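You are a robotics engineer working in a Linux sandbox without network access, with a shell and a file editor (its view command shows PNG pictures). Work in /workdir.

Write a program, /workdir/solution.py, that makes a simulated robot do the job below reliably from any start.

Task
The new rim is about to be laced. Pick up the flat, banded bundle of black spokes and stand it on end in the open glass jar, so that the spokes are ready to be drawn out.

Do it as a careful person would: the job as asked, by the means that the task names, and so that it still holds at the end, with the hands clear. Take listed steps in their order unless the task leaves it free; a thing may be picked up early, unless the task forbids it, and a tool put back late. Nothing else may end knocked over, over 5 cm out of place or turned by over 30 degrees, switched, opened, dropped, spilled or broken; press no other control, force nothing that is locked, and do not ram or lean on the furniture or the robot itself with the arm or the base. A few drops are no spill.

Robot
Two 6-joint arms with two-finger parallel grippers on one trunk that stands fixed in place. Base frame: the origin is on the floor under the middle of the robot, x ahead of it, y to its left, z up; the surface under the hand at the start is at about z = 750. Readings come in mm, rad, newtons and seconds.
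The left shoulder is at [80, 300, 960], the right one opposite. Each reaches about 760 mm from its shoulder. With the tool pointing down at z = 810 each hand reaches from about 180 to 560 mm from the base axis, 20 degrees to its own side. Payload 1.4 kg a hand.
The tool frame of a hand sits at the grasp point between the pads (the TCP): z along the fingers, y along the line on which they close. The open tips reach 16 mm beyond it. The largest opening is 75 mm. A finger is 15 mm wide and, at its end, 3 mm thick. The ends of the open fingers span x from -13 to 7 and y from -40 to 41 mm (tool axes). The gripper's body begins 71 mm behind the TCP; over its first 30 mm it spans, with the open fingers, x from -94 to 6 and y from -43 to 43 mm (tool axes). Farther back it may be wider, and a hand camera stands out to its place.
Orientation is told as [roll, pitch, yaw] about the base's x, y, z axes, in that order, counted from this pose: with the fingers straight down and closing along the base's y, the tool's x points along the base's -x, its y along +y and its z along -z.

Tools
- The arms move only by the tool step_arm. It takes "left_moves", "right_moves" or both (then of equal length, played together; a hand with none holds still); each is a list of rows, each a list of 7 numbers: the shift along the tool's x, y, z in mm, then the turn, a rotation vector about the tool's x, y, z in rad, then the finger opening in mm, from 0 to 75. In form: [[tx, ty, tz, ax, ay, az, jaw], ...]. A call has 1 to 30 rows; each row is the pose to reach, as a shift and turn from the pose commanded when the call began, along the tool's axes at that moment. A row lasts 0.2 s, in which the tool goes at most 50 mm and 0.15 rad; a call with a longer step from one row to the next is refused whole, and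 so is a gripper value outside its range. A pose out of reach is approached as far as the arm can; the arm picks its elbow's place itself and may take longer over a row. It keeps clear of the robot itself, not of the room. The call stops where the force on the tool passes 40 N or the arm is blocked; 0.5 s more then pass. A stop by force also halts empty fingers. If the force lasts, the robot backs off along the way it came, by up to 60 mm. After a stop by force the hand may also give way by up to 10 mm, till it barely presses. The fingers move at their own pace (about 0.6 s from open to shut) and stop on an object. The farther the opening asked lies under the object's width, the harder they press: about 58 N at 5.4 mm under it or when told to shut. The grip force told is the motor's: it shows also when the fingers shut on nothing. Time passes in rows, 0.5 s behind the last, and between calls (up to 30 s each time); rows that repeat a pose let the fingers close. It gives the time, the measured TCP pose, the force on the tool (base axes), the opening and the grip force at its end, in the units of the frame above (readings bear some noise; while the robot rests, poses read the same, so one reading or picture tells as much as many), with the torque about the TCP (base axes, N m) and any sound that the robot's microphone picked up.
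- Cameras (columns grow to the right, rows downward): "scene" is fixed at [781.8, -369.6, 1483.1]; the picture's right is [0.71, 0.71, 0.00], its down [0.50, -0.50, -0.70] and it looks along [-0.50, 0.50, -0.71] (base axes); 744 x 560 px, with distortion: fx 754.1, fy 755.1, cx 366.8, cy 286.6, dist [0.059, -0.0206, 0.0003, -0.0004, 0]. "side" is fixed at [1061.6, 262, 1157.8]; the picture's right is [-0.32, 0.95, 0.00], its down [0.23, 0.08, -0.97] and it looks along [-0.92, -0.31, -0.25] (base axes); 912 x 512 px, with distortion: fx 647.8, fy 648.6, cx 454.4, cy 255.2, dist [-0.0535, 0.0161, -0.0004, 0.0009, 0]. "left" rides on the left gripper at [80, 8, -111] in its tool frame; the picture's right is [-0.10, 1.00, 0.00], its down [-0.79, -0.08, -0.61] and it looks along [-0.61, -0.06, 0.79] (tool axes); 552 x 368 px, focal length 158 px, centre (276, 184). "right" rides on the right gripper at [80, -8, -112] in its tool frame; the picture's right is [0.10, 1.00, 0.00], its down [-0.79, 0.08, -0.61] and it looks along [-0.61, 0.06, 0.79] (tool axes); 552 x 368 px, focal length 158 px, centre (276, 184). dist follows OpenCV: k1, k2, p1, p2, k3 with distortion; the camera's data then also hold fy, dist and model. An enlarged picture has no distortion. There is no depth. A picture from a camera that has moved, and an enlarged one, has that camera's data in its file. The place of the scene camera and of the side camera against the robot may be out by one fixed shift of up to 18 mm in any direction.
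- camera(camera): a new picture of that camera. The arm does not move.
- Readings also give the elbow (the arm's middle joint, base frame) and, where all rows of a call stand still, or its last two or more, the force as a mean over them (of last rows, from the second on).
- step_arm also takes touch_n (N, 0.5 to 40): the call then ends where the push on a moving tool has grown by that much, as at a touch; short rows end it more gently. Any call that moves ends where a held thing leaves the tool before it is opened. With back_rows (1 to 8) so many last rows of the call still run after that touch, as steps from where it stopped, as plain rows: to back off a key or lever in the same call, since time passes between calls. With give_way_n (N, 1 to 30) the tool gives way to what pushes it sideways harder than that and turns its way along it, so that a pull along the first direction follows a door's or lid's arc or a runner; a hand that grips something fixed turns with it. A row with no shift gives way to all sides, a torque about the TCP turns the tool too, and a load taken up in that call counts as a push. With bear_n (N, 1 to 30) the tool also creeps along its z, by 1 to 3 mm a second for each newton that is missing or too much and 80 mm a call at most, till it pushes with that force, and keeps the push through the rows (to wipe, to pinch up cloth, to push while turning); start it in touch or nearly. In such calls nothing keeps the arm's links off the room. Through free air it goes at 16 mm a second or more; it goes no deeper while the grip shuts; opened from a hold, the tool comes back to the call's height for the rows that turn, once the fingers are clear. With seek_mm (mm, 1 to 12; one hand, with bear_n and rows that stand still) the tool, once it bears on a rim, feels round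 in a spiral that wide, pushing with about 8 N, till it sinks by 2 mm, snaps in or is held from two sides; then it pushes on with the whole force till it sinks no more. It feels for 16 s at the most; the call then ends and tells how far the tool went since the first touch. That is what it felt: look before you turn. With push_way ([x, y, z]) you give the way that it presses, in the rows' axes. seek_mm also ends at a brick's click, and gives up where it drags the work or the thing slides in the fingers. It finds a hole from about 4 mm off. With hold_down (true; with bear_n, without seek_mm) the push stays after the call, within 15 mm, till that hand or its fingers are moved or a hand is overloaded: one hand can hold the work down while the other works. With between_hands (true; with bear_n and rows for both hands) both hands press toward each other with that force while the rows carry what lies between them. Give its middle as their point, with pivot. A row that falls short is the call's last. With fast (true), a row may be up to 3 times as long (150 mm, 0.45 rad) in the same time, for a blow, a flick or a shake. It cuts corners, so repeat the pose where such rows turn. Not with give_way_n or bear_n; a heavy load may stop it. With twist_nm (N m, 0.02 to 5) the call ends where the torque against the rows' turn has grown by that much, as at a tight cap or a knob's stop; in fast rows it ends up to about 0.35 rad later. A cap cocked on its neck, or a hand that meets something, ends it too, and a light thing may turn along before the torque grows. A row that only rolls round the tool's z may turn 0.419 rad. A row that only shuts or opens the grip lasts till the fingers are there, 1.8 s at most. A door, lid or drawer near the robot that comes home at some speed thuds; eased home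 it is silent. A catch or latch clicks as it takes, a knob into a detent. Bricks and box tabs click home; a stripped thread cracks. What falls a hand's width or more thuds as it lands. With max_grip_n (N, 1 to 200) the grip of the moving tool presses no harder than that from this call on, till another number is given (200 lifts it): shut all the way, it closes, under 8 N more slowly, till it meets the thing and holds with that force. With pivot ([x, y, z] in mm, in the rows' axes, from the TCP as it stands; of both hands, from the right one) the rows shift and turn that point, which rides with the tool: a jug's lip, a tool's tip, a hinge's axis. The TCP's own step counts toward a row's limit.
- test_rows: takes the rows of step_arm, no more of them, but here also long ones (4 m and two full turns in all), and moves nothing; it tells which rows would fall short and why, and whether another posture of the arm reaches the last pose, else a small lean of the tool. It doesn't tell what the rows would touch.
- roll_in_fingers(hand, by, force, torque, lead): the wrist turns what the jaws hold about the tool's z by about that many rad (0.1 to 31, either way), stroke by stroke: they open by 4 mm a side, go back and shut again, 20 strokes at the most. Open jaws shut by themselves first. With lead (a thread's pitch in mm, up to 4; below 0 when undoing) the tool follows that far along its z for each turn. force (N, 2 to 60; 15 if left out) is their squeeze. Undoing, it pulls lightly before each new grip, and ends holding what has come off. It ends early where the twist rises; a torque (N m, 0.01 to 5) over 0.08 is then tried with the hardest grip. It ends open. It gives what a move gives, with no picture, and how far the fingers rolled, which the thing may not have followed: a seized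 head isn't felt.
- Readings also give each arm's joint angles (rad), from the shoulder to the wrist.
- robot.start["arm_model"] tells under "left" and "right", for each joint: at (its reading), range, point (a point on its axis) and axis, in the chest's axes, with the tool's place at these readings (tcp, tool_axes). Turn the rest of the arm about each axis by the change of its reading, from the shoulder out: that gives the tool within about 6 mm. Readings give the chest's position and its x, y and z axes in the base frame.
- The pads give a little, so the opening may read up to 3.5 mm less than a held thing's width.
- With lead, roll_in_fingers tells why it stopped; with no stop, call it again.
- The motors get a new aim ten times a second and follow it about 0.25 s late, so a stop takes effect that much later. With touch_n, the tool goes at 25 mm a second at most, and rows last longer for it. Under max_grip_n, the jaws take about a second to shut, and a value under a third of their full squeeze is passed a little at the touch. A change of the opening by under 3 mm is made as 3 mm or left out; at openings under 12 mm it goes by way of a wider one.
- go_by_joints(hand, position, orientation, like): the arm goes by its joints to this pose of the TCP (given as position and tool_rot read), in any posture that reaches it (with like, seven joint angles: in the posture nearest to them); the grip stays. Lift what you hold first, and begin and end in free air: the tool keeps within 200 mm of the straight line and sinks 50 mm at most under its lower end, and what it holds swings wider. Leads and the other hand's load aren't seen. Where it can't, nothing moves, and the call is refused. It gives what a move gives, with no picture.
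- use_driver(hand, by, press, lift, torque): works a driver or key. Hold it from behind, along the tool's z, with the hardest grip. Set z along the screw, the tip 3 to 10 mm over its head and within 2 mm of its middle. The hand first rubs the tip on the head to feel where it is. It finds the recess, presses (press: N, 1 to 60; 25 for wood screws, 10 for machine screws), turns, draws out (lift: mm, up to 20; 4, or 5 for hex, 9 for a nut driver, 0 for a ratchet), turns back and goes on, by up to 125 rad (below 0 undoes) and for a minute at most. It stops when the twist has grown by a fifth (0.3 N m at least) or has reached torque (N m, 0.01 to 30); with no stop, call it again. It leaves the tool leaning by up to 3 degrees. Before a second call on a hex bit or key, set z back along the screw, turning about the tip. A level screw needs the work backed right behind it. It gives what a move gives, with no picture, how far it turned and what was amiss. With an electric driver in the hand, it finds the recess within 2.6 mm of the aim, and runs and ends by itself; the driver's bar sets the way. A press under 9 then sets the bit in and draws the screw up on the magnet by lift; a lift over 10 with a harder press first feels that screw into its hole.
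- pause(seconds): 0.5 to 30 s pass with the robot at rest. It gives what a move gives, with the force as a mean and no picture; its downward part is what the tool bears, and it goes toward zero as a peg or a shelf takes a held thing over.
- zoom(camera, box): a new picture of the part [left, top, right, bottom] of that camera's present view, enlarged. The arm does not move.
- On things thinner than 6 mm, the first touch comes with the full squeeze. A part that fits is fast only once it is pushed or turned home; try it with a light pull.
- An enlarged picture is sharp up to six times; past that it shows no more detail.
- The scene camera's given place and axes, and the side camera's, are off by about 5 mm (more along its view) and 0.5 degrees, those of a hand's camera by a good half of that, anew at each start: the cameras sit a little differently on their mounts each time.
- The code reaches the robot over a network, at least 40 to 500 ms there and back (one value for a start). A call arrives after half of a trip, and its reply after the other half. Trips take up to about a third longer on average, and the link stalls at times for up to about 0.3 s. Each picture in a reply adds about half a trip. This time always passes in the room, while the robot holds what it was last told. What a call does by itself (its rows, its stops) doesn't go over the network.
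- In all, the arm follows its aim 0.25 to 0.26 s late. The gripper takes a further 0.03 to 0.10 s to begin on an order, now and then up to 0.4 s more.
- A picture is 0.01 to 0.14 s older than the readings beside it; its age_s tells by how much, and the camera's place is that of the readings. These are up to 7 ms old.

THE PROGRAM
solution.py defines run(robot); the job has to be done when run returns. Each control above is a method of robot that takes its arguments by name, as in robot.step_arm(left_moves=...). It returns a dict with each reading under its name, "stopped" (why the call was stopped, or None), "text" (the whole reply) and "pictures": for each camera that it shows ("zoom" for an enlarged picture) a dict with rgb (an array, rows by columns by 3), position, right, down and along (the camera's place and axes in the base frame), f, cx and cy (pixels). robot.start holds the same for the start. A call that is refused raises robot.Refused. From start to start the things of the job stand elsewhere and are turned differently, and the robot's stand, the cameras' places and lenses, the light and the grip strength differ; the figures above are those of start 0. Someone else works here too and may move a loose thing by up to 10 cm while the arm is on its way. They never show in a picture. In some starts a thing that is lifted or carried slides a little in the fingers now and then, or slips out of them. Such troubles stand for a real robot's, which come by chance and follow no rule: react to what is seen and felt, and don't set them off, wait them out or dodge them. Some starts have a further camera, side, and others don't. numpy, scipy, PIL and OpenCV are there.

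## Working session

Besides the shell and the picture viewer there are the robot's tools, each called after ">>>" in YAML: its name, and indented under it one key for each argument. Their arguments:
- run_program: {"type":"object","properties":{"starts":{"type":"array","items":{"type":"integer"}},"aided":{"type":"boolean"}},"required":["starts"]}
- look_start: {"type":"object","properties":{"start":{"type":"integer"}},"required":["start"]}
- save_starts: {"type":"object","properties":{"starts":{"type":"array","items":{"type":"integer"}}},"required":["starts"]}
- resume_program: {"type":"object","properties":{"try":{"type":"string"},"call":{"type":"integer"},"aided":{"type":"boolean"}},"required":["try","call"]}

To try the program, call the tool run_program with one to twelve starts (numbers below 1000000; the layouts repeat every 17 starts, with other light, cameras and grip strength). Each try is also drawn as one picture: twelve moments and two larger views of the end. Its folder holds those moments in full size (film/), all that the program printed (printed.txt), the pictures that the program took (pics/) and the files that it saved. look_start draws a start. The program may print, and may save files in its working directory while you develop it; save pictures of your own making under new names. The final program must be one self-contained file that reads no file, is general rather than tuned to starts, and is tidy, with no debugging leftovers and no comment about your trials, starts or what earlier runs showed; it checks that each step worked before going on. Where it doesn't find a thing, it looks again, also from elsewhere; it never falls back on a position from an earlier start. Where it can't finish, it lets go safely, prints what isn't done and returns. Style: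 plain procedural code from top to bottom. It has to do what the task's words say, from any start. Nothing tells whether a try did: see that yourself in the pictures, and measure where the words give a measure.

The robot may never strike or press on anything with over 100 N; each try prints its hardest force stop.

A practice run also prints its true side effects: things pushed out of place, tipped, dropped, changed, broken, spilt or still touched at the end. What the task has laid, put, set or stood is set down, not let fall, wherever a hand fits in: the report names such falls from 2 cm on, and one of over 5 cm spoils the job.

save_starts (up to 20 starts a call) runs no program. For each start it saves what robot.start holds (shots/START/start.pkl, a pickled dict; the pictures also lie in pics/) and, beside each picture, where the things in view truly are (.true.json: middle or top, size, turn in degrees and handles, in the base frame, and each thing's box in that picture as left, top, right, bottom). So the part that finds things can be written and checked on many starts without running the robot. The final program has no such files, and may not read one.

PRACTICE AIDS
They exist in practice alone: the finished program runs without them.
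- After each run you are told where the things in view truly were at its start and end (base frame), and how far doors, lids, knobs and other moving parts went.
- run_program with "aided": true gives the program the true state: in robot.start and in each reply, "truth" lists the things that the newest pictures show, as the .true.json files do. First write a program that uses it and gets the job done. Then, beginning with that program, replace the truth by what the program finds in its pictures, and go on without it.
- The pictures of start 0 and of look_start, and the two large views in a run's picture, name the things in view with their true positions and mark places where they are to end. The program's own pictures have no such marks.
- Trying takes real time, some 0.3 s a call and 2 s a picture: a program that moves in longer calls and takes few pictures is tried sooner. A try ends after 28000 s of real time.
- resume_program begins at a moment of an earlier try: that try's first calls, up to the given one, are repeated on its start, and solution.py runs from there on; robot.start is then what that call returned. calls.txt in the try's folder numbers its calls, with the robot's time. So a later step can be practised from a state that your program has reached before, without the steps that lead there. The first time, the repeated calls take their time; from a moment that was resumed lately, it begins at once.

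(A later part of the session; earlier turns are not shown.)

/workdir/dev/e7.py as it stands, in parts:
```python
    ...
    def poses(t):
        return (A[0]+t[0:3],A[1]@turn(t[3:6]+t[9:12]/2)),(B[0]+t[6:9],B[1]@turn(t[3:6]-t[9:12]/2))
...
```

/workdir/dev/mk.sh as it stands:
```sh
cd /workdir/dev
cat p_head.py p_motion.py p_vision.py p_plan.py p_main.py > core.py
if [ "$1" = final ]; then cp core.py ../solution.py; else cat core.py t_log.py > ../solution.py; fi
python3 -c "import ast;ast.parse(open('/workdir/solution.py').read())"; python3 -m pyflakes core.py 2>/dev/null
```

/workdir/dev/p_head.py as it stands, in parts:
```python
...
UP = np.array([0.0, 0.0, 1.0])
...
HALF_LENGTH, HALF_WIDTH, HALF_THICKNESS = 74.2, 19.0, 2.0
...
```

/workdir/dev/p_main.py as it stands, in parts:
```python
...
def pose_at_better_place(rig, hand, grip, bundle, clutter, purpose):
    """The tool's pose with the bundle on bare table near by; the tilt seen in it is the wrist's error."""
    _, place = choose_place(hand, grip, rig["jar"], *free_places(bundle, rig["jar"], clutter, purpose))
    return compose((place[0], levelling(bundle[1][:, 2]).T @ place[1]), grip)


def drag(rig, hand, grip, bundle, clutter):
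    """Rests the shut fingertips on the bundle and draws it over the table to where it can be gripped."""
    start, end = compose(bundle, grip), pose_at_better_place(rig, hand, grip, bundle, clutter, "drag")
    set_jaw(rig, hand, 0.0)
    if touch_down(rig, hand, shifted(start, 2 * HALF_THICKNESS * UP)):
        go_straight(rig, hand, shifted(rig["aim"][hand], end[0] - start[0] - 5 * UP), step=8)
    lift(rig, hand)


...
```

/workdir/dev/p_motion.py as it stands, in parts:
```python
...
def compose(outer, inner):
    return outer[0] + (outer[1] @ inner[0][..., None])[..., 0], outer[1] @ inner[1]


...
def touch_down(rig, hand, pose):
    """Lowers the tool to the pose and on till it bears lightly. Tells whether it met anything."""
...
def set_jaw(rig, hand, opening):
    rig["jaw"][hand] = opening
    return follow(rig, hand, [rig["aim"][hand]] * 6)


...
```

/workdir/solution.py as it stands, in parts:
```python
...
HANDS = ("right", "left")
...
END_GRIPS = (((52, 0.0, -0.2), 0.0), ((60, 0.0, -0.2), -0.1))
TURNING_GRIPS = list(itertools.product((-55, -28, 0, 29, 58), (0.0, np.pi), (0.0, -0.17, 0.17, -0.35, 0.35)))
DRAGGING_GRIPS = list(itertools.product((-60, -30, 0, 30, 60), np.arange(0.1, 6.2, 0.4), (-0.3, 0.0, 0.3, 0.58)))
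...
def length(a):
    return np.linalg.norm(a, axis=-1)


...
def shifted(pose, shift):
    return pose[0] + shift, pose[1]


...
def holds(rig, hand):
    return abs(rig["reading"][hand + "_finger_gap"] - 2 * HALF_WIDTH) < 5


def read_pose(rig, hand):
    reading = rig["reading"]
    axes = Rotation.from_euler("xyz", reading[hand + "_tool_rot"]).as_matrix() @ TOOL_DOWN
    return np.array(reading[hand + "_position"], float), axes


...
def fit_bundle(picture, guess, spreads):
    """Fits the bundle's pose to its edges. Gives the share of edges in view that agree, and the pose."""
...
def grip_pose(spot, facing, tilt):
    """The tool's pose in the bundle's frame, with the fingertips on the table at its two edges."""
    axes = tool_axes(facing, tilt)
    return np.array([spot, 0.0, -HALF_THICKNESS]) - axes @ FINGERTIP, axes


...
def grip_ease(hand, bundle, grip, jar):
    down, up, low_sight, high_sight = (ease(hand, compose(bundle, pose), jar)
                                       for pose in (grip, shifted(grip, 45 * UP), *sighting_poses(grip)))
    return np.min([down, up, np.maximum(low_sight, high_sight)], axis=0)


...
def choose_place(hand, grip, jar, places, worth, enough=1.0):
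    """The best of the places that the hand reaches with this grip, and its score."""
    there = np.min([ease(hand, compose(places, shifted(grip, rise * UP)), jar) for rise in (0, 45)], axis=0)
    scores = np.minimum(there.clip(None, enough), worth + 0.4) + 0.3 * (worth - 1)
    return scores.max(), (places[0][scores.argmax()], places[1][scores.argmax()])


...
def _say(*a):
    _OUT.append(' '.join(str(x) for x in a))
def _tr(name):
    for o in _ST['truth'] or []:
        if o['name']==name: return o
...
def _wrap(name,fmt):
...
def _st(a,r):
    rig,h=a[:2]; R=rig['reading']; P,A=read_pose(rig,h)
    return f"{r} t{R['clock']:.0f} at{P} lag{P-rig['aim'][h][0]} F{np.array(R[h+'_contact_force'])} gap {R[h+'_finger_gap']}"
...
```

```bash
cd /workdir/dev; cat > t_fault.py <<'E'


# ======== development fault injection
_LAY=[(442,21),(515,-112),(455,-70),(348,-106),(502,-139),(418,-110),(455,-132),(460,-37),(414,17),(445,-123),(547,-9),(459,-83),(550,-127),(403,-68),(453,-64),(530,-50),(476,-77)]
_F={'mode':'','phase':''}
_run2=run
def run(robot):
    c=[o for o in robot.start['truth'] if o['name']=='bundle of spokes'][0]['centre']
    _F['mode']=_MODES.get(int(np.argmin(length(np.array(_LAY)-c[:2]))),''); print('MODE',_F['mode']); _say('MODE',_F['mode'])
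    _run2(robot)
def _once(m):
    if _F['mode']==m: _F['mode']=''; _say('FAULT',m); return True
_cp=choose_plan
def choose_plan(bundle,jar,clutter,failures):
    if not _F['mode'].startswith('drag'): return _cp(bundle,jar,clutter,failures)
    global END_GRIPS,TURNING_GRIPS,DRAGGING_GRIPS
    tilt=float(_F['mode'][4:]); best=(-9,)
    pl,w=free_places(bundle,jar,clutter,'drag')
    for h,st in itertools.product(HANDS,DRAGGING_GRIPS):
        if st[2]!=tilt: continue
        g=grip_pose(*st); e=min(grip_ease(h,bundle,g,jar),1)
        if e>best[0]: best=max(best,(choose_place(h,g,jar,pl,w,e)[0]-.002*abs(st[0]),h,st,'drag'))
    _say('choose_plan forced',best); return best
_fp=free_places
def free_places(bundle,jar,clutter,purpose,count=None):
    pl,w=_fp(bundle,jar,clutter,purpose,count)
    if purpose=='drag' and _F['mode'].startswith('drag'): w=w-(length(pl[0]-bundle[0])<70)
    return pl,w
_dr=drag
def drag(rig,hand,grip,bundle,clutter):
    if _F['mode'].startswith('drag'):
        shoot(rig,'scene'); _say('drag from',_tr('bundle of spokes')['centre'],_tr('bundle of spokes')['yaw']) if _tr('bundle of spokes') else 0
    _dr(rig,hand,grip,bundle,clutter)
    if _F['mode'].startswith('drag'): _F['mode']=''
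    shoot(rig,hand); b=_tr('bundle of spokes'); _say('drag to',b and (b['centre'],b['yaw']))
_gs=go_straight
def go_straight(rig,hand,pose,step=12.0):
    r=_gs(rig,hand,pose,step)
    if rig['jaw'][hand]==0 and not holds(rig,hand): _say('  shut move',_st((rig,hand),r))
    return r
def _drop(rig,hand):
    _say('dropping at',read_pose(rig,hand)[0])
    rig['jaw'][hand]=48; _fo(rig,hand,[rig['aim'][hand]]*2); rig['jaw'][hand]=0; _fo(rig,hand,[rig['aim'][hand]]*4)
_fo=follow
def follow(rig,hand,poses):
    m=_F['mode'].split(':')
    if m[0]=='drop' and _F['phase']==m[1] and holds(rig,hand) and _once(_F['mode']):
        _fo(rig,hand,poses[:max(1,int(float(m[2])*len(poses)))]); _drop(rig,hand); return False
    if m[0]=='stop' and _F['phase']==m[1] and _once(_F['mode']): return False
    return _fo(rig,hand,poses)
def _phase(name,f):
    g=globals()[name]
    def h(*a,**k):
        _F['phase']=f(a); m=_F['mode'].split(':')
        if m[0]=='jar' and m[1]==_F['phase'] and _once(_F['mode']):
            rig=_ST['rig']; d=np.array([float(m[2]),float(m[3]),0]); rig['jar']=rig['jar']+d
            if rig['jar in scene'] is not None: rig['jar in scene']=rig['jar in scene']+d
        return g(*a,**k)
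    globals()[name]=h
_phase('carry_to_jar',lambda a:'carry'); _phase('lay_down',lambda a:'lay'); _phase('close_in',lambda a:'close'); _phase('approach',lambda a:'approach')
_phase('pose_for_jar',lambda a:'mouth' if a[5]>120 else 'h%d'%a[5])
_bj=beside_jar
def beside_jar(jar,yaw,side):
    if np.ndim(yaw)==0: _F['phase']='look'
    return _bj(jar,yaw,side)
_sv2=survey
def survey(rig):
    done,b,c=_sv2(rig); m=_F['mode'].split(':'); _say('survey',done,b and b[0],rig['jar'],'t',rig['reading']['clock'])
    if m[0]=='bundle' and _once(_F['mode']): b=shifted(b,np.array([float(m[1]),float(m[2]),0]))
    return done,b,c
_sh=shoot
def shoot(rig,camera):
    p=_sh(rig,camera)
    if _F['mode']=='blind' and camera=='scene': p=dict(p,rgb=np.random.default_rng(1).integers(40,50,p['rgb'].shape).astype(np.uint8)); _F['blind']=True
    else: _F['blind']=False
    return p
_en=enlarge
def enlarge(rig,camera,picture,points):
    p=_en(rig,camera,picture,points)
    if _F['mode']=='blind' and camera=='scene': p=dict(p,rgb=np.random.default_rng(1).integers(40,50,p['rgb'].shape).astype(np.uint8))
    return p
_wrap('have_a_go',lambda a,r:str(r))
E
cat > mkf.sh <<'E'
cd /workdir/dev; sh mk.sh; cat t_fault.py >> ../solution.py; echo "_MODES=$1" >> ../solution.py
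python3 -c "exec(open('/workdir/solution.py').read())"
E
cat > sum2.sh <<'E'
cd /workdir/runs
for d in $@; do for f in ${d}*/log.txt; do echo "== $f"; grep -E 'MODE|FAULT|choose_plan|choose_place|drag |dropping|shut move|survey|have_a_go|release|standing_match|MOVED|FAILED|STOP|SOUND|touch_down False|^fit_bundle.* q0.[0-5]' $f | cut -c1-150; done; done
E
sh mkf.sh "{10:'drag0.58',0:'drag-0.3',15:'drag0.3',12:'drag0.58'}"
```

```text
(no output)
```

>>> run_program:
  starts: [27,34,32,46]
  aided: true

```text
start 27: the program ran to its end; ended at 204 s after 118 calls; force stops 0; side effects: none; picture: runs/018_start27/film.png
truly, at the start (base frame, mm): bundle of spokes middle [547.0, -9.0, 752.0], turned -5.0 degrees; glass jar middle [530.0, 130.0, 801.0], turned -7.0 degrees; spanner middle [685.0, -300.0, 754.0], turned -78.0 degrees; spoke nipple middle [708.0, 374.0, 870.0], turned 27.0 degrees; spoke nipple middle [722.0, 442.0, 853.0], turned 23.0 degrees; spoke 3 anticlockwise of the valve hole middle [771.0, 358.0, 842.0], turned to -0.0 degrees (shut 0.0, open 25.0); spoke 5 anticlockwise of the valve hole middle [774.0, 342.0, 842.0], turned to 0.0 degrees (shut 0.0, open 25.0); spoke 4 anticlockwise of the valve hole middle [778.0, 368.0, 867.0], turned to -0.0 degrees (shut 0.0, open 25.0); spoke 2 anticlockwise of the valve hole middle [777.0, 383.0, 862.0], turned to -0.0 degrees (shut 0.0, open 25.0); spoke 1 anticlockwise of the valve hole middle [783.0, 419.0, 825.0], turned to -0.0 degrees (shut 0.0, open 25.0); spoke 6 anticlockwise of the valve hole middle [806.0, 309.0, 867.0], turned to -0.0 degrees (shut 0.0, open 25.0); axle nut middle [790.0, -235.0, 754.0], turned -90.0 degrees; spoke 7 anticlockwise of the valve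 hole middle [815.0, 292.0, 842.0], turned to 0.0 degrees (shut 0.0, open 25.0); spoke 27 anticlockwise of the valve hole middle [793.0, 432.0, 822.0], turned to -0.0 degrees (shut 0.0, open 25.0); spoke 8 anticlockwise of the valve hole middle [818.0, 299.0, 868.0], turned to 0.0 degrees (shut 0.0, open 25.0); kitchen scale tare button middle [694.0, -575.0, 769.0], slid to -0.0 (shut 0.0, open 2.0)
truly, at the end (base frame, mm): bundle of spokes middle [552.0, 147.0, 828.0], turned 43.0 degrees; glass jar middle [530.0, 130.0, 801.0], turned -7.0 degrees; spoke nipple middle [708.0, 374.0, 870.0], turned 27.0 degrees; spoke nipple middle [722.0, 442.0, 853.0], turned 23.0 degrees; spanner middle [685.0, -300.0, 754.0], turned -78.0 degrees; spoke 2 anticlockwise of the valve hole middle [777.0, 383.0, 862.0], turned to -0.0 degrees (shut 0.0, open 25.0); spoke 3 anticlockwise of the valve hole middle [771.0, 358.0, 842.0], turned to -0.0 degrees (shut 0.0, open 25.0)
truly, parts that move: spoke 3 anticlockwise of the valve hole turns from 0 (shut) to 25 (open) degrees: -0 at the start, -0 to -0 on the way, -0 at the end; spoke 5 anticlockwise of the valve hole turns from 0 (shut) to 25 (open) degrees: 0 at the start, 0 to 0 on the way, 0 at the end; spoke 4 anticlockwise of the valve hole turns from 0 (shut) to 25 (open) degrees: -0 at the start, -0 to -0 on the way, -0 at the end; spoke 2 anticlockwise of the valve hole turns from 0 (shut) to 25 (open) degrees: -0 at the start, -0 to -0 on the way, -0 at the end; spoke 1 anticlockwise of the valve hole turns from 0 (shut) to 25 (open) degrees: -0 at the start, -0 to -0 on the way, -0 at the end; spoke 6 anticlockwise of the valve hole turns from 0 (shut) to 25 (open) degrees: -0 at the start, -0 to -0 on the way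, -0 at the end; spoke 7 anticlockwise of the valve hole turns from 0 (shut) to 25 (open) degrees: 0 at the start, 0 to 0 on the way, 0 at the end; spoke 27 anticlockwise of the valve hole turns from 0 (shut) to 25 (open) degrees: -0 at the start, -0 to -0 on the way, -0 at the end
MODE drag0.58
The bundle stands in the jar.

start 34: the program ran to its end; ended at 250 s after 135 calls; force stops 0; side effects: none; picture: runs/018_start34/film.png
truly, at the start (base frame, mm): bundle of spokes middle [442.0, 21.0, 752.0], turned 80.0 degrees; glass jar middle [537.0, 8.0, 801.0], turned 74.0 degrees; spanner middle [635.0, -300.0, 754.0], turned -78.0 degrees; spoke 3 anticlockwise of the valve hole middle [721.0, 358.0, 842.0], turned to -0.0 degrees (shut 0.0, open 25.0); spoke 5 anticlockwise of the valve hole middle [724.0, 342.0, 842.0], turned to 0.0 degrees (shut 0.0, open 25.0); spoke 4 anticlockwise of the valve hole middle [728.0, 368.0, 867.0], turned to -0.0 degrees (shut 0.0, open 25.0); spoke 2 anticlockwise of the valve hole middle [727.0, 383.0, 862.0], turned to -0.0 degrees (shut 0.0, open 25.0); spoke 6 anticlockwise of the valve hole middle [756.0, 309.0, 867.0], turned to -0.0 degrees (shut 0.0, open 25.0); spoke 1 anticlockwise of the valve hole middle [733.0, 419.0, 825.0], turned to -0.0 degrees (shut 0.0, open 25.0); spoke 7 anticlockwise of the valve hole middle [765.0, 292.0, 842.0], turned to 0.0 degrees (shut 0.0, open 25.0); spoke 8 anticlockwise of the valve hole middle [768.0, 299.0, 868.0], turned to 0.0 degrees (shut 0.0, open 25.0); spoke 27 anticlockwise of the valve hole middle [743.0, 432.0, 822.0], turned to -0.0 degrees (shut 0.0, open 25.0); spoke 9 anticlockwise of the valve hole middle [778.0, 285.0, 836.0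], turned to 0.0 degrees (shut 0.0, open 25.0); spoke 28 anticlockwise of the valve hole middle [753.0, 440.0, 846.0], turned to -0.0 degrees (shut 0.0, open 25.0); kitchen scale tare button middle [644.0, -575.0, 769.0], slid to -0.0 (shut 0.0, open 2.0); spoke 26 anticlockwise of the valve hole middle [764.0, 448.0, 838.0], turned to -0.0 degrees (shut 0.0, open 25.0)
truly, at the end (base frame, mm): bundle of spokes middle [554.0, -88.0, 828.0], turned -39.0 degrees; glass jar middle [534.0, -68.0, 801.0], turned 82.0 degrees; spanner middle [635.0, -300.0, 754.0], turned -78.0 degrees; kitchen scale tare button middle [644.0, -575.0, 769.0], slid to -0.0 (shut 0.0, open 2.0); spoke 2 anticlockwise of the valve hole middle [727.0, 383.0, 862.0], turned to -0.0 degrees (shut 0.0, open 25.0); spoke 3 anticlockwise of the valve hole middle [721.0, 358.0, 842.0], turned to -0.0 degrees (shut 0.0, open 25.0); spoke 4 anticlockwise of the valve hole middle [728.0, 368.0, 867.0], turned to -0.0 degrees (shut 0.0, open 25.0); spoke 5 anticlockwise of the valve hole middle [724.0, 342.0, 842.0], turned to 0.0 degrees (shut 0.0, open 25.0); spoke 1 anticlockwise of the valve hole middle [733.0, 419.0, 825.0], turned to -0.0 degrees (shut 0.0, open 25.0); spoke 27 anticlockwise of the valve hole middle [743.0, 432.0, 822.0], turned to -0.0 degrees (shut 0.0, open 25.0); spoke 28 anticlockwise of the valve hole middle [753.0, 440.0, 846.0], turned to -0.0 degrees (shut 0.0, open 25.0); spoke 6 anticlockwise of the valve hole middle [756.0, 309.0, 867.0], turned to -0.0 degrees (shut 0.0, open 25.0); spoke 26 anticlockwise of the valve hole middle [764.0, 448.0, 838.0], turned to -0.0 degrees (shut 0.0, open 25.0); kitchen scale middle [730.0, -520.0, 759.0], turned -90.0 degrees
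truly, parts that move: spoke 3 anticlockwise of the valve hole turns from 0 (shut) to 25 (open) degrees: -0 at the start, -0 to -0 on the way, -0 at the end; spoke 5 anticlockwise of the valve hole turns from 0 (shut) to 25 (open) degrees: 0 at the start, 0 to 0 on the way, 0 at the end; spoke 4 anticlockwise of the valve hole turns from 0 (shut) to 25 (open) degrees: -0 at the start, -0 to -0 on the way, -0 at the end; spoke 2 anticlockwise of the valve hole turns from 0 (shut) to 25 (open) degrees: -0 at the start, -0 to -0 on the way, -0 at the end; spoke 6 anticlockwise of the valve hole turns from 0 (shut) to 25 (open) degrees: -0 at the start, -0 to -0 on the way, -0 at the end; spoke 1 anticlockwise of the valve hole turns from 0 (shut) to 25 (open) degrees: -0 at the start, -0 to -0 on the way, -0 at the end; spoke 7 anticlockwise of the valve hole turns from 0 (shut) to 25 (open) degrees: 0 at the start, 0 to 0 on the way, 0 at the end; spoke 8 anticlockwise of the valve hole turns from 0 (shut) to 25 (open) degrees: 0 at the start, 0 to 0 on the way, 0 at the end
MODE drag-0.3
The bundle stands in the jar.

start 32: the program ran to its end; ended at 204 s after 124 calls; force stops 0; side effects: none; picture: runs/018_start32/film.png
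truly, at the start (base frame, mm): bundle of spokes middle [530.0, -50.0, 752.0], turned 70.0 degrees; glass jar middle [650.0, 50.0, 801.0], turned -90.0 degrees; spoke nipple middle [708.0, 324.0, 870.0], turned 27.0 degrees; spoke nipple middle [713.0, 290.0, 876.0], turned 37.0 degrees; spanner middle [685.0, -350.0, 754.0], turned -78.0 degrees; spoke nipple middle [711.0, 359.0, 863.0], turned 42.0 degrees; spoke nipple middle [725.0, 256.0, 878.0], turned 32.0 degrees; spoke nipple middle [722.0, 392.0, 853.0], turned 23.0 degrees; spoke nipple middle [744.0, 226.0, 878.0], turned 31.0 degrees; spoke nipple middle [739.0, 421.0, 843.0], turned 46.0 degrees; spoke 3 anticlockwise of the valve hole middle [771.0, 308.0, 842.0], turned to -0.0 degrees (shut 0.0, open 25.0); spoke 5 anticlockwise of the valve hole middle [774.0, 292.0, 842.0], turned to 0.0 degrees (shut 0.0, open 25.0); spoke 4 anticlockwise of the valve hole middle [778.0, 318.0, 867.0], turned to -0.0 degrees (shut 0.0, open 25.0); spoke 2 anticlockwise of the valve hole middle [777.0, 333.0, 862.0], turned to -0.0 degrees (shut 0.0, open 25.0); spoke nipple middle [768.0, 200.0, 875.0], turned 34.0 degrees; spoke 1 anticlockwise of the valve hole middle [783.0, 369.0, 825.0], turned to -0.0 degrees (shut 0.0, open 25.0)
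truly, at the end (base frame, mm): bundle of spokes middle [676.0, 36.0, 828.0], turned -24.0 degrees; glass jar middle [650.0, 50.0, 801.0], turned -90.0 degrees; spoke nipple middle [711.0, 359.0, 863.0], turned 42.0 degrees; spoke nipple middle [708.0, 324.0, 870.0], turned 27.0 degrees; spoke nipple middle [722.0, 392.0, 853.0], turned 23.0 degrees; spanner middle [685.0, -350.0, 754.0], turned -78.0 degrees; spoke nipple middle [713.0, 290.0, 876.0], turned 37.0 degrees; spoke nipple middle [739.0, 421.0, 843.0], turned 46.0 degrees; spoke nipple middle [725.0, 256.0, 878.0], turned 32.0 degrees
truly, parts that move: spoke 3 anticlockwise of the valve hole turns from 0 (shut) to 25 (open) degrees: -0 at the start, -0 to -0 on the way, -0 at the end; spoke 5 anticlockwise of the valve hole turns from 0 (shut) to 25 (open) degrees: 0 at the start, 0 to 0 on the way, 0 at the end; spoke 4 anticlockwise of the valve hole turns from 0 (shut) to 25 (open) degrees: -0 at the start, -0 to -0 on the way, -0 at the end; spoke 2 anticlockwise of the valve hole turns from 0 (shut) to 25 (open) degrees: -0 at the start, -0 to -0 on the way, -0 at the end; spoke 1 anticlockwise of the valve hole turns from 0 (shut) to 25 (open) degrees: -0 at the start, -0 to -0 on the way, -0 at the end; kitchen scale tare button slides from 0 (shut) to 2 (open) mm: -0 at the start, -0 to -0 on the way, -0 at the end; spoke 7 anticlockwise of the valve hole turns from 0 (shut) to 25 (open) degrees: 0 at the start, 0 to 0 on the way, 0 at the end; spoke 9 anticlockwise of the valve hole turns from 0 (shut) to 25 (open) degrees: 0 at the start, 0 to 0 on the way, 0 at the end
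MODE drag0.3
The bundle stands in the jar.

start 46: the program ran to its end; ended at 238 s after 119 calls; force stops 0; side effects: none; picture: runs/018_start46/film.png
truly, at the start (base frame, mm): bundle of spokes middle [550.0, -127.0, 752.0], turned 55.0 degrees; glass jar middle [470.0, 165.0, 801.0], turned -8.0 degrees; spoke nipple middle [663.0, 340.0, 876.0], turned 37.0 degrees; spoke nipple middle [658.0, 374.0, 870.0], turned 27.0 degrees; spanner middle [635.0, -300.0, 754.0], turned -78.0 degrees; spoke nipple middle [675.0, 306.0, 878.0], turned 32.0 degrees; spoke nipple middle [661.0, 409.0, 863.0], turned 42.0 degrees; spoke nipple middle [694.0, 276.0, 878.0], turned 31.0 degrees; spoke nipple middle [672.0, 442.0, 853.0], turned 23.0 degrees; spoke nipple middle [718.0, 250.0, 875.0], turned 34.0 degrees; spoke 3 anticlockwise of the valve hole middle [721.0, 358.0, 842.0], turned to -0.0 degrees (shut 0.0, open 25.0); spoke 5 anticlockwise of the valve hole middle [724.0, 342.0, 842.0], turned to 0.0 degrees (shut 0.0, open 25.0); spoke 4 anticlockwise of the valve hole middle [728.0, 368.0, 867.0], turned to -0.0 degrees (shut 0.0, open 25.0); spoke 2 anticlockwise of the valve hole middle [727.0, 383.0, 862.0], turned to -0.0 degrees (shut 0.0, open 25.0); spoke nipple middle [748.0, 231.0, 870.0], turned 22.0 degrees; spoke 6 anticlockwise of the valve hole middle [756.0, 309.0, 867.0], turned to -0.0 degrees (shut 0.0, open 25.0)
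truly, at the end (base frame, mm): bundle of spokes middle [490.0, 185.0, 828.0], turned 47.0 degrees; glass jar middle [470.0, 165.0, 801.0], turned -8.0 degrees; spoke nipple middle [658.0, 374.0, 870.0], turned 27.0 degrees; spoke nipple middle [661.0, 409.0, 863.0], turned 42.0 degrees; spoke nipple middle [663.0, 340.0, 876.0], turned 37.0 degrees; spoke nipple middle [672.0, 442.0, 853.0], turned 23.0 degrees; spoke nipple middle [675.0, 306.0, 878.0], turned 32.0 degrees; spanner middle [635.0, -300.0, 754.0], turned -78.0 degrees; spoke nipple middle [694.0, 276.0, 878.0], turned 31.0 degrees; spoke 2 anticlockwise of the valve hole middle [727.0, 383.0, 862.0], turned to -0.0 degrees (shut 0.0, open 25.0); spoke 3 anticlockwise of the valve hole middle [721.0, 358.0, 842.0], turned to -0.0 degrees (shut 0.0, open 25.0); spoke 4 anticlockwise of the valve hole middle [728.0, 368.0, 867.0], turned to -0.0 degrees (shut 0.0, open 25.0); spoke 5 anticlockwise of the valve hole middle [724.0, 342.0, 842.0], turned to 0.0 degrees (shut 0.0, open 25.0); spoke 1 anticlockwise of the valve hole middle [733.0, 419.0, 825.0], turned to -0.0 degrees (shut 0.0, open 25.0); spoke nipple middle [718.0, 250.0, 875.0], turned 34.0 degrees; spoke 27 anticlockwise of the valve hole middle [743.0, 432.0, 822.0], turned to -0.0 degrees (shut 0.0, open 25.0)
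truly, parts that move: spoke 3 anticlockwise of the valve hole turns from 0 (shut) to 25 (open) degrees: -0 at the start, -0 to -0 on the way, -0 at the end; spoke 5 anticlockwise of the valve hole turns from 0 (shut) to 25 (open) degrees: 0 at the start, 0 to 0 on the way, 0 at the end; spoke 4 anticlockwise of the valve hole turns from 0 (shut) to 25 (open) degrees: -0 at the start, -0 to -0 on the way, -0 at the end; spoke 2 anticlockwise of the valve hole turns from 0 (shut) to 25 (open) degrees: -0 at the start, -0 to -0 on the way, -0 at the end; spoke 6 anticlockwise of the valve hole turns from 0 (shut) to 25 (open) degrees: -0 at the start, -0 to -0 on the way, -0 at the end; spoke 1 anticlockwise of the valve hole turns from 0 (shut) to 25 (open) degrees: -0 at the start, -0 to -0 on the way, -0 at the end; spoke 27 anticlockwise of the valve hole turns from 0 (shut) to 25 (open) degrees: -0 at the start, -0 to -0 on the way, -0 at the end; spoke 8 anticlockwise of the valve hole turns from 0 (shut) to 25 (open) degrees: 0 at the start, 0 to 0 on the way, 0 at the end
MODE drag0.58
The bundle stands in the jar.
```

```bash
cd /workdir/dev; sh sum2.sh 018; grep -n "fit_jar" ../runs/018_start34/log.txt | cut -c1-110
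```

```text
== 018_start27/log.txt
MODE drag0.58
survey False [553.   3. 752.] [540. 143. 750.] t 4.1
choose_plan forced (np.float64(0.9274396802653131), 'right', (0, np.float64(1.3000000000000003), 0.58), 'drag')
drag from [547.0, -9.0, 752.0] -5.0
choose_place 0.94 [ 467. -112.  750.] -5
  shut move True t33 at[545. -20. 775.] lag[2. 1. 8.] F[-4. -2.  2.] gap 0.0
  shut move True t36 at[549. -17. 769.] lag[ 5.  4. 22.] F[-2. -2.  5.] gap 0.0
  shut move True t42 at[ 492. -101.  765.] lag[28. 20. 23.] F[2. 2. 3.] gap 0.0
  shut move True t46 at[ 488. -104.  805.] lag[ -3.  -3. -11.] F[-1. -0. -2.] gap 0.0
drag to ([482.0, -93.0, 752.0], -5.0)
have_a_go the bundle could not be picked up
survey False [486. -81. 752.] [540. 144. 750.] t 56.1
choose_plan 0.88 right [-55.   0.   0.] turn at[486. -81. 752.] yaw -4
choose_place 0.98 [481. -92. 755.] -76
have_a_go the bundle could not be brought into the jar
standing_match scene 0.36 TRUE foot 133.2 -98.1 -2.0 lean 57.3 0.0 rim 234.2 jartilt 0
survey False [488. -79. 752.] [540. 143. 750.] t 115.0
choose_plan 1.00 right [ 52.   0. -11.] stand at[488. -79. 752.] yaw -80
release BELIEF foot 20.6 0.8 1.1 lean 5.4 -0.1 rim 29.9  TRUE foot 21.9 -2.9 0.2 lean 4.0 0.1 rim 28.8 jartilt 0
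standing_match right 0.92 TRUE foot 21.3 -2.2 0.3 lean 5.0 0.1 rim 29.9 jartilt 0
have_a_go None
== 018_start32/log.txt
MODE drag0.3
survey False [505. -47. 752.] [626.  56. 750.] t 4.1
choose_plan forced (np.float64(0.9618162338159264), 'right', (0, np.float64(6.1), 0.3), 'drag')
choose_plan forced (np.float64(0.8980084260202656), 'right', (-30, np.float64(6.1), 0.3), 'drag')
drag from [530.0, -50.0, 752.0] 70.0
choose_place 0.96 [455. -83. 756.] 71
  shut move True t39 at[525. -75. 787.] lag[1. 1. 4.] F[2. 1. 1.] gap 0.0
  shut move True t41 at[526. -74. 773.] lag[ 2.  1. 10.] F[-2. -0.  3.] gap 0.0
  shut move True t42 at[526. -75. 772.] lag[ 2.  1. 16.] F[-3. -1.  5.] gap 0.0
  shut move True t47 at[477. -99. 772.] lag[33. 17. 21.] F[5. 3. 5.] gap 0.0
  shut move True t51 at[ 474. -101.  813.] lag[-4. -2. -9.] F[ 1.  0. -2.] gap 0.0
drag to ([476.0, -77.0, 752.0], 67.0)
have_a_go the bundle could not be picked up
survey False [450. -75. 752.] [626.  56. 750.] t 60.5
choose_plan 0.87 right [-55.   0.   0.] turn at[450. -75. 752.] yaw 68
choose_place 0.97 [440. -29. 753.] 69
have_a_go the bundle could not be brought into the jar
standing_match scene 0.36 TRUE foot -230.7 161.0 -2.0 lean 57.3 0.0 rim -129.7 jartilt 0
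survey False [414. -32. 752.] [626.  56. 750.] t 116.7
choose_plan 1.00 left [ 52.   0. -11.] stand at[414. -32. 752.] yaw 68
release BELIEF foot 21.0 -0.1 2.5 lean 5.1 0.1 rim 29.6  TRUE foot 24.6 -3.5 0.1 lean 3.0 -0.2 rim 29.7 jartilt 0
standing_match left 0.89 TRUE foot 24.2 -3.1 0.2 lean 4.0 -0.1 rim 31.1 jartilt 0
have_a_go None
== 018_start34/log.txt
MODE drag-0.3
survey False [436.  28. 752.] [531.  14. 750.] t 4.1
choose_plan forced (np.float64(0.6525009304716324), 'right', (0, np.float64(0.9), -0.3), 'drag')
choose_plan forced (np.float64(0.7866956709537294), 'right', (-30, np.float64(1.3000000000000003), -0.3), 'drag')
jar_moved MOVED
have_a_go the bundle could not be picked up
survey False [435.  26. 752.] [529. -64. 750.] t 42.8
choose_plan forced (np.float64(0.9675500385208241), 'right', (0, np.float64(1.3000000000000003), -0.3), 'drag')
drag from [442.0, 21.0, 752.0] 80.0
choose_place 0.97 [381. -11. 757.] 78
  shut move True t76 at[437.  31. 779.] lag[ 0.  1. -0.] F[2. 2. 1.] gap 0.0
  shut move True t78 at[439.  33. 774.] lag[ 2.  3. 15.] F[-1. -0.  5.] gap 0.0
  shut move True t82 at[398.   5. 773.] lag[22. 15. 19.] F[4. 3. 3.] gap 0.0
  shut move True t85 at[397.   3. 815.] lag[-2. -2. -8.] F[ 1.  1. -2.] gap 0.0
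drag to ([400.0, -13.0, 752.0], 80.0)
have_a_go the bundle could not be picked up
survey False [393. -10. 752.] [529. -64. 750.] t 99.6
choose_plan 0.87 right [-55.   0.   0.] turn at[393. -10. 752.] yaw 80
choose_place 0.98 [383.   8. 758.] 64
have_a_go the bundle could not be brought into the jar
standing_match scene 0.36 TRUE foot -64.1 166.1 -2.0 lean 57.3 0.0 rim 36.9 jartilt 0
survey False [377.  11. 752.] [528. -64. 750.] t 160.9
choose_plan 1.00 left [ 52.   0. -11.] stand at[377.  11. 752.] yaw 68
release BELIEF foot 18.3 -0.0 1.9 lean 5.7 0.0 rim 27.9  TRUE foot 17.7 -3.2 0.6 lean 7.0 0.0 rim 29.7 jartilt 0
standing_match left 0.86 TRUE foot 17.8 -3.2 0.7 lean 8.0 -0.1 rim 31.5 jartilt 0
have_a_go None
== 018_start46/log.txt
MODE drag0.58
survey False [ 552. -134.  752.] [473. 158. 750.] t 4.4
choose_plan forced (np.float64(0.9675500385208241), 'right', (0, np.float64(6.1), 0.58), 'drag')
drag from [550.0, -127.0, 752.0] 55.0
choose_place 0.96 [ 475. -144.  751.] 57
  shut move True t38 at[ 551. -130.  777.] lag[ 3. -1.  7.] F[-4. -1.  4.] gap 0.0
  shut move True t40 at[ 558. -127.  773.] lag[10.  2. 24.] F[-4. -2.  8.] gap 0.0
  shut move True t45 at[ 506. -139.  772.] lag[38. 10. 28.] F[5. 1. 2.] gap 0.0
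  shut move True t49 at[ 504. -140.  815.] lag[-2. -2. -7.] F[ 2.  0. -2.] gap 0.0
drag to ([501.0, -138.0, 752.0], 55.0)
have_a_go the bundle could not be picked up
survey False [ 503. -146.  752.] [473. 158. 750.] t 59.5
choose_plan 0.88 right [-55.   0.   0.] turn at[ 503. -146.  752.] yaw 56
choose_place 0.99 [ 503. -135.  750.] 115
have_a_go the bundle could not be brought into the jar
standing_match scene 0.37 TRUE foot -366.2 80.3 -2.0 lean 57.3 -0.0 rim -265.2 jartilt 0
survey False [ 506. -144.  752.] [473. 158. 750.] t 128.9
choose_plan 1.00 right [ 52.   0. -11.] stand at[ 506. -144.  752.] yaw 112
release BELIEF foot 17.9 -0.1 1.2 lean 5.9 0.0 rim 27.9  TRUE foot 19.6 -2.5 0.3 lean 5.0 0.2 rim 28.2 jartilt 0
standing_match right 0.92 TRUE foot 19.2 -1.4 0.6 lean 7.0 -0.2 rim 31.2 jartilt 0
have_a_go None
2:fit_jar scene q0.79 at[531.  14. 750.] d[-1. -2.  0.] tilt[0. 0.] err[-6.  6.  0.]
6:fit_jar scene q0.79 at[531.  13. 750.] d[ 2. -2.  0.] tilt[0. 0.] err[-6.  5.  0.]
9:fit_jar right q0.88 at[539.  11. 753.] d[ 2.  1. -4.] tilt[1. 0.] err[2. 3. 3.]
11:fit_jar scene q0.79 at[529. -64. 750.] d[-0. -1.  0.] tilt[-0.  0.] err[-5.  4.  0.]
15:fit_jar scene q0.80 at[529. -64. 750.] d[ 1. -0.  0.] tilt[-0. -0.] err[-5.  4.  0.]
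19:fit_jar scene q0.78 at[529. -64. 750.] d[ 2. -2.  0.] tilt[ 0. -0.] err[-5.  4.  0.]
22:fit_jar right q0.60 at[534. -62. 748.] d[2. 1. 3.] tilt[-2. -5.] err[ 0.  6. -2.]
24:fit_jar scene q0.79 at[529. -64. 750.] d[1. 0. 0.] tilt[-0. -0.] err[-5.  4.  0.]
37:fit_jar scene q0.80 at[529. -64. 750.] d[ 1. -0.  0.] tilt[ 0. -0.] err[-5.  4.  0.]
41:fit_jar scene q0.78 at[529. -65. 750.] d[-2. -2.  0.] tilt[0. 0.] err[-5.  3.  0.]
44:fit_jar right q0.77 at[535. -68. 755.] d[ 2.  4. -2.] tilt[2. 0.] err[1. 0. 5.]
46:fit_jar scene q0.78 at[529. -64. 750.] d[-1. -3.  0.] tilt[ 0. -0.] err[-5.  4.  0.]
50:fit_jar scene q0.79 at[528. -64. 750.] d[-1. -2.  0.] tilt[-0. -0.] err[-6.  4.  0.]
52:fit_jar scene q0.79 at[528. -64. 750.] d[-1. -2.  0.] tilt[-0.  0.] err[-6.  4.  0.]
56:fit_jar scene q0.82 at[528. -64. 750.] d[ 0. -0.  0.] tilt[-0.  0.] err[-6.  4.  0.]
61:fit_jar scene q0.81 at[529. -64. 750.] d[-2. -2.  0.] tilt[0. 0.] err[-5.  4.  0.]
64:fit_jar left q0.82 at[540. -77. 750.] d[-1. -3. -0.] tilt[-3. -0.] err[ 6. -9.  0.]
66:fit_jar scene q0.81 at[528. -64. 750.] d[-1. -1.  0.] tilt[0. 0.] err[-6.  4.  0.]
70:fit_jar scene q0.81 at[528. -64. 750.] d[-1. -1.  0.] tilt[-0.  0.] err[-6.  4.  0.]
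71:fit_jar scene q0.82 at[528. -64. 750.] d[-1. -1.  0.] tilt[0. 0.] err[-6.  4.  0.]
73:fit_jar left q0.68 at[533. -84. 750.] d[ 2. -7. -1.] tilt[-3. -0.] err[ -1. -16.  -0.]
74:fit_jar scene q0.75 at[529. -65. 750.] d[ 1. -3. -0.] tilt[-0.  0.] err[-5.  3. -0.]
79:fit_jar left q0.19 at[531. -83. 755.] d[-2.  1.  6.] tilt[-2.  2.] err[ -3. -15.   5.]
```

View /workdir/runs/018_start34/film.png

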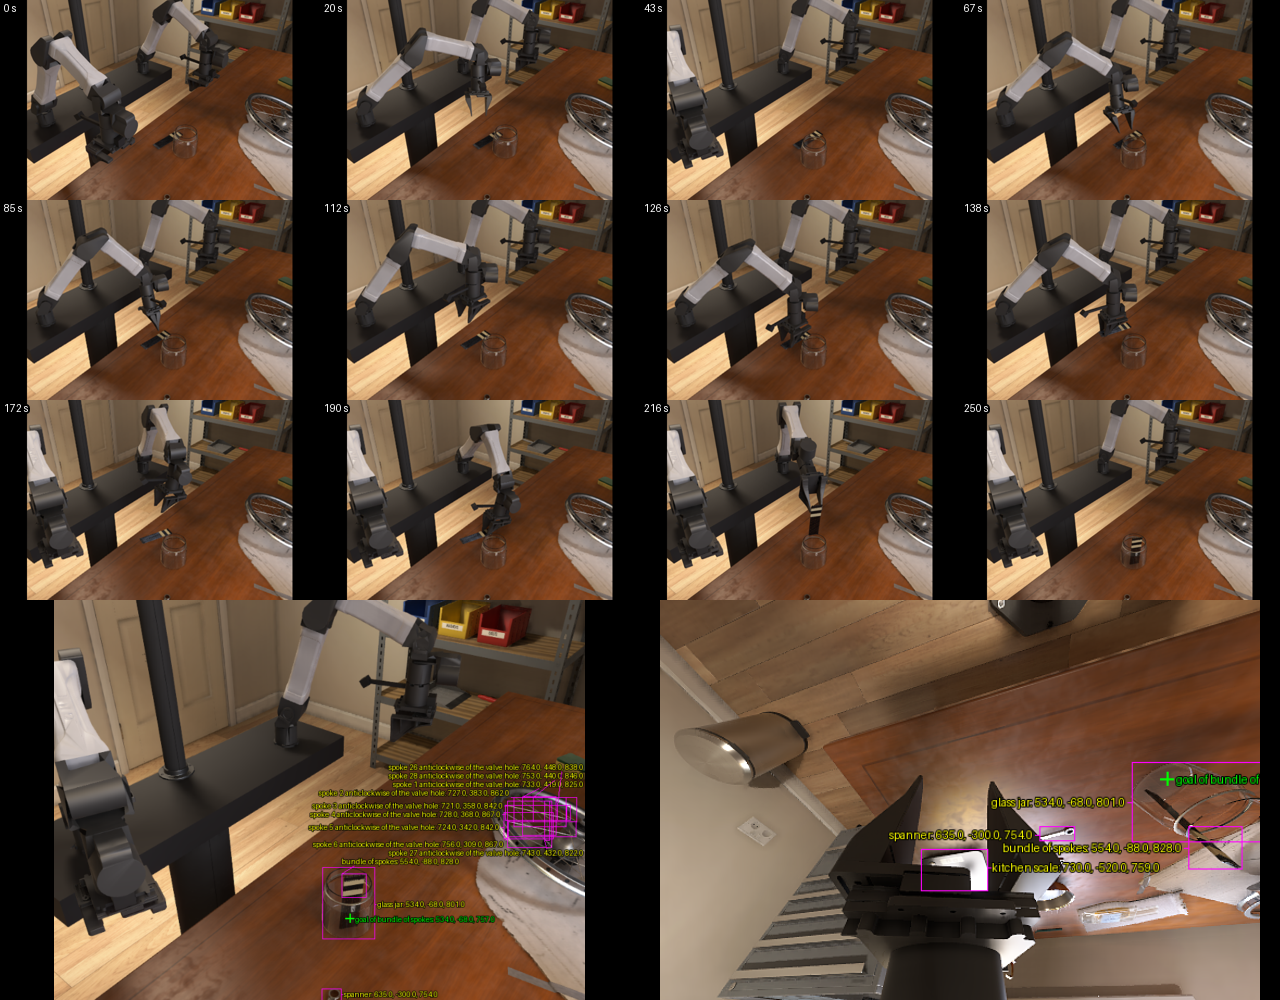

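```bash
cd /workdir/dev; python3 - <<'E'
def sub(f,a,b):
    s=open(f).read(); assert s.count(a)==1,(f,a,s.count(a)); open(f,'w').write(s.replace(a,b))
sub('p_main.py','''    start, end = compose(bundle, grip), pose_at_better_place(rig, hand, grip, bundle, clutter, "drag")
    set_jaw(rig, hand, 0.0)
    if touch_down(rig, hand, shifted(start, 2 * HALF_THICKNESS * UP)):
        go_straight(rig, hand, shifted(rig["aim"][hand], end[0] - start[0] - 5 * UP), step=8)
''','''    goal = pose_at_better_place(rig, hand, grip, bundle, clutter, "drag")[0]
    set_jaw(rig, hand, 0.0)
    if touch_down(rig, hand, shifted(compose(bundle, grip), 2 * HALF_THICKNESS * UP)):
        for _ in range(2):
            rest = (goal - read_pose(rig, hand)[0]) * [1, 1, 0]
            go_straight(rig, hand, shifted(rig["aim"][hand], rest - 2 * UP), step=8)
''')
E
sh mkf.sh "{2:'drop:look:0.5',5:'drop:look:1.0',9:'drop:mouth:0.5',0:'drop:carry:0.5',1:'drop:lay:0.6',8:'drop:h60:0.5',13:'stop:h60',4:'blind'}"
```

```text
(no output)
```

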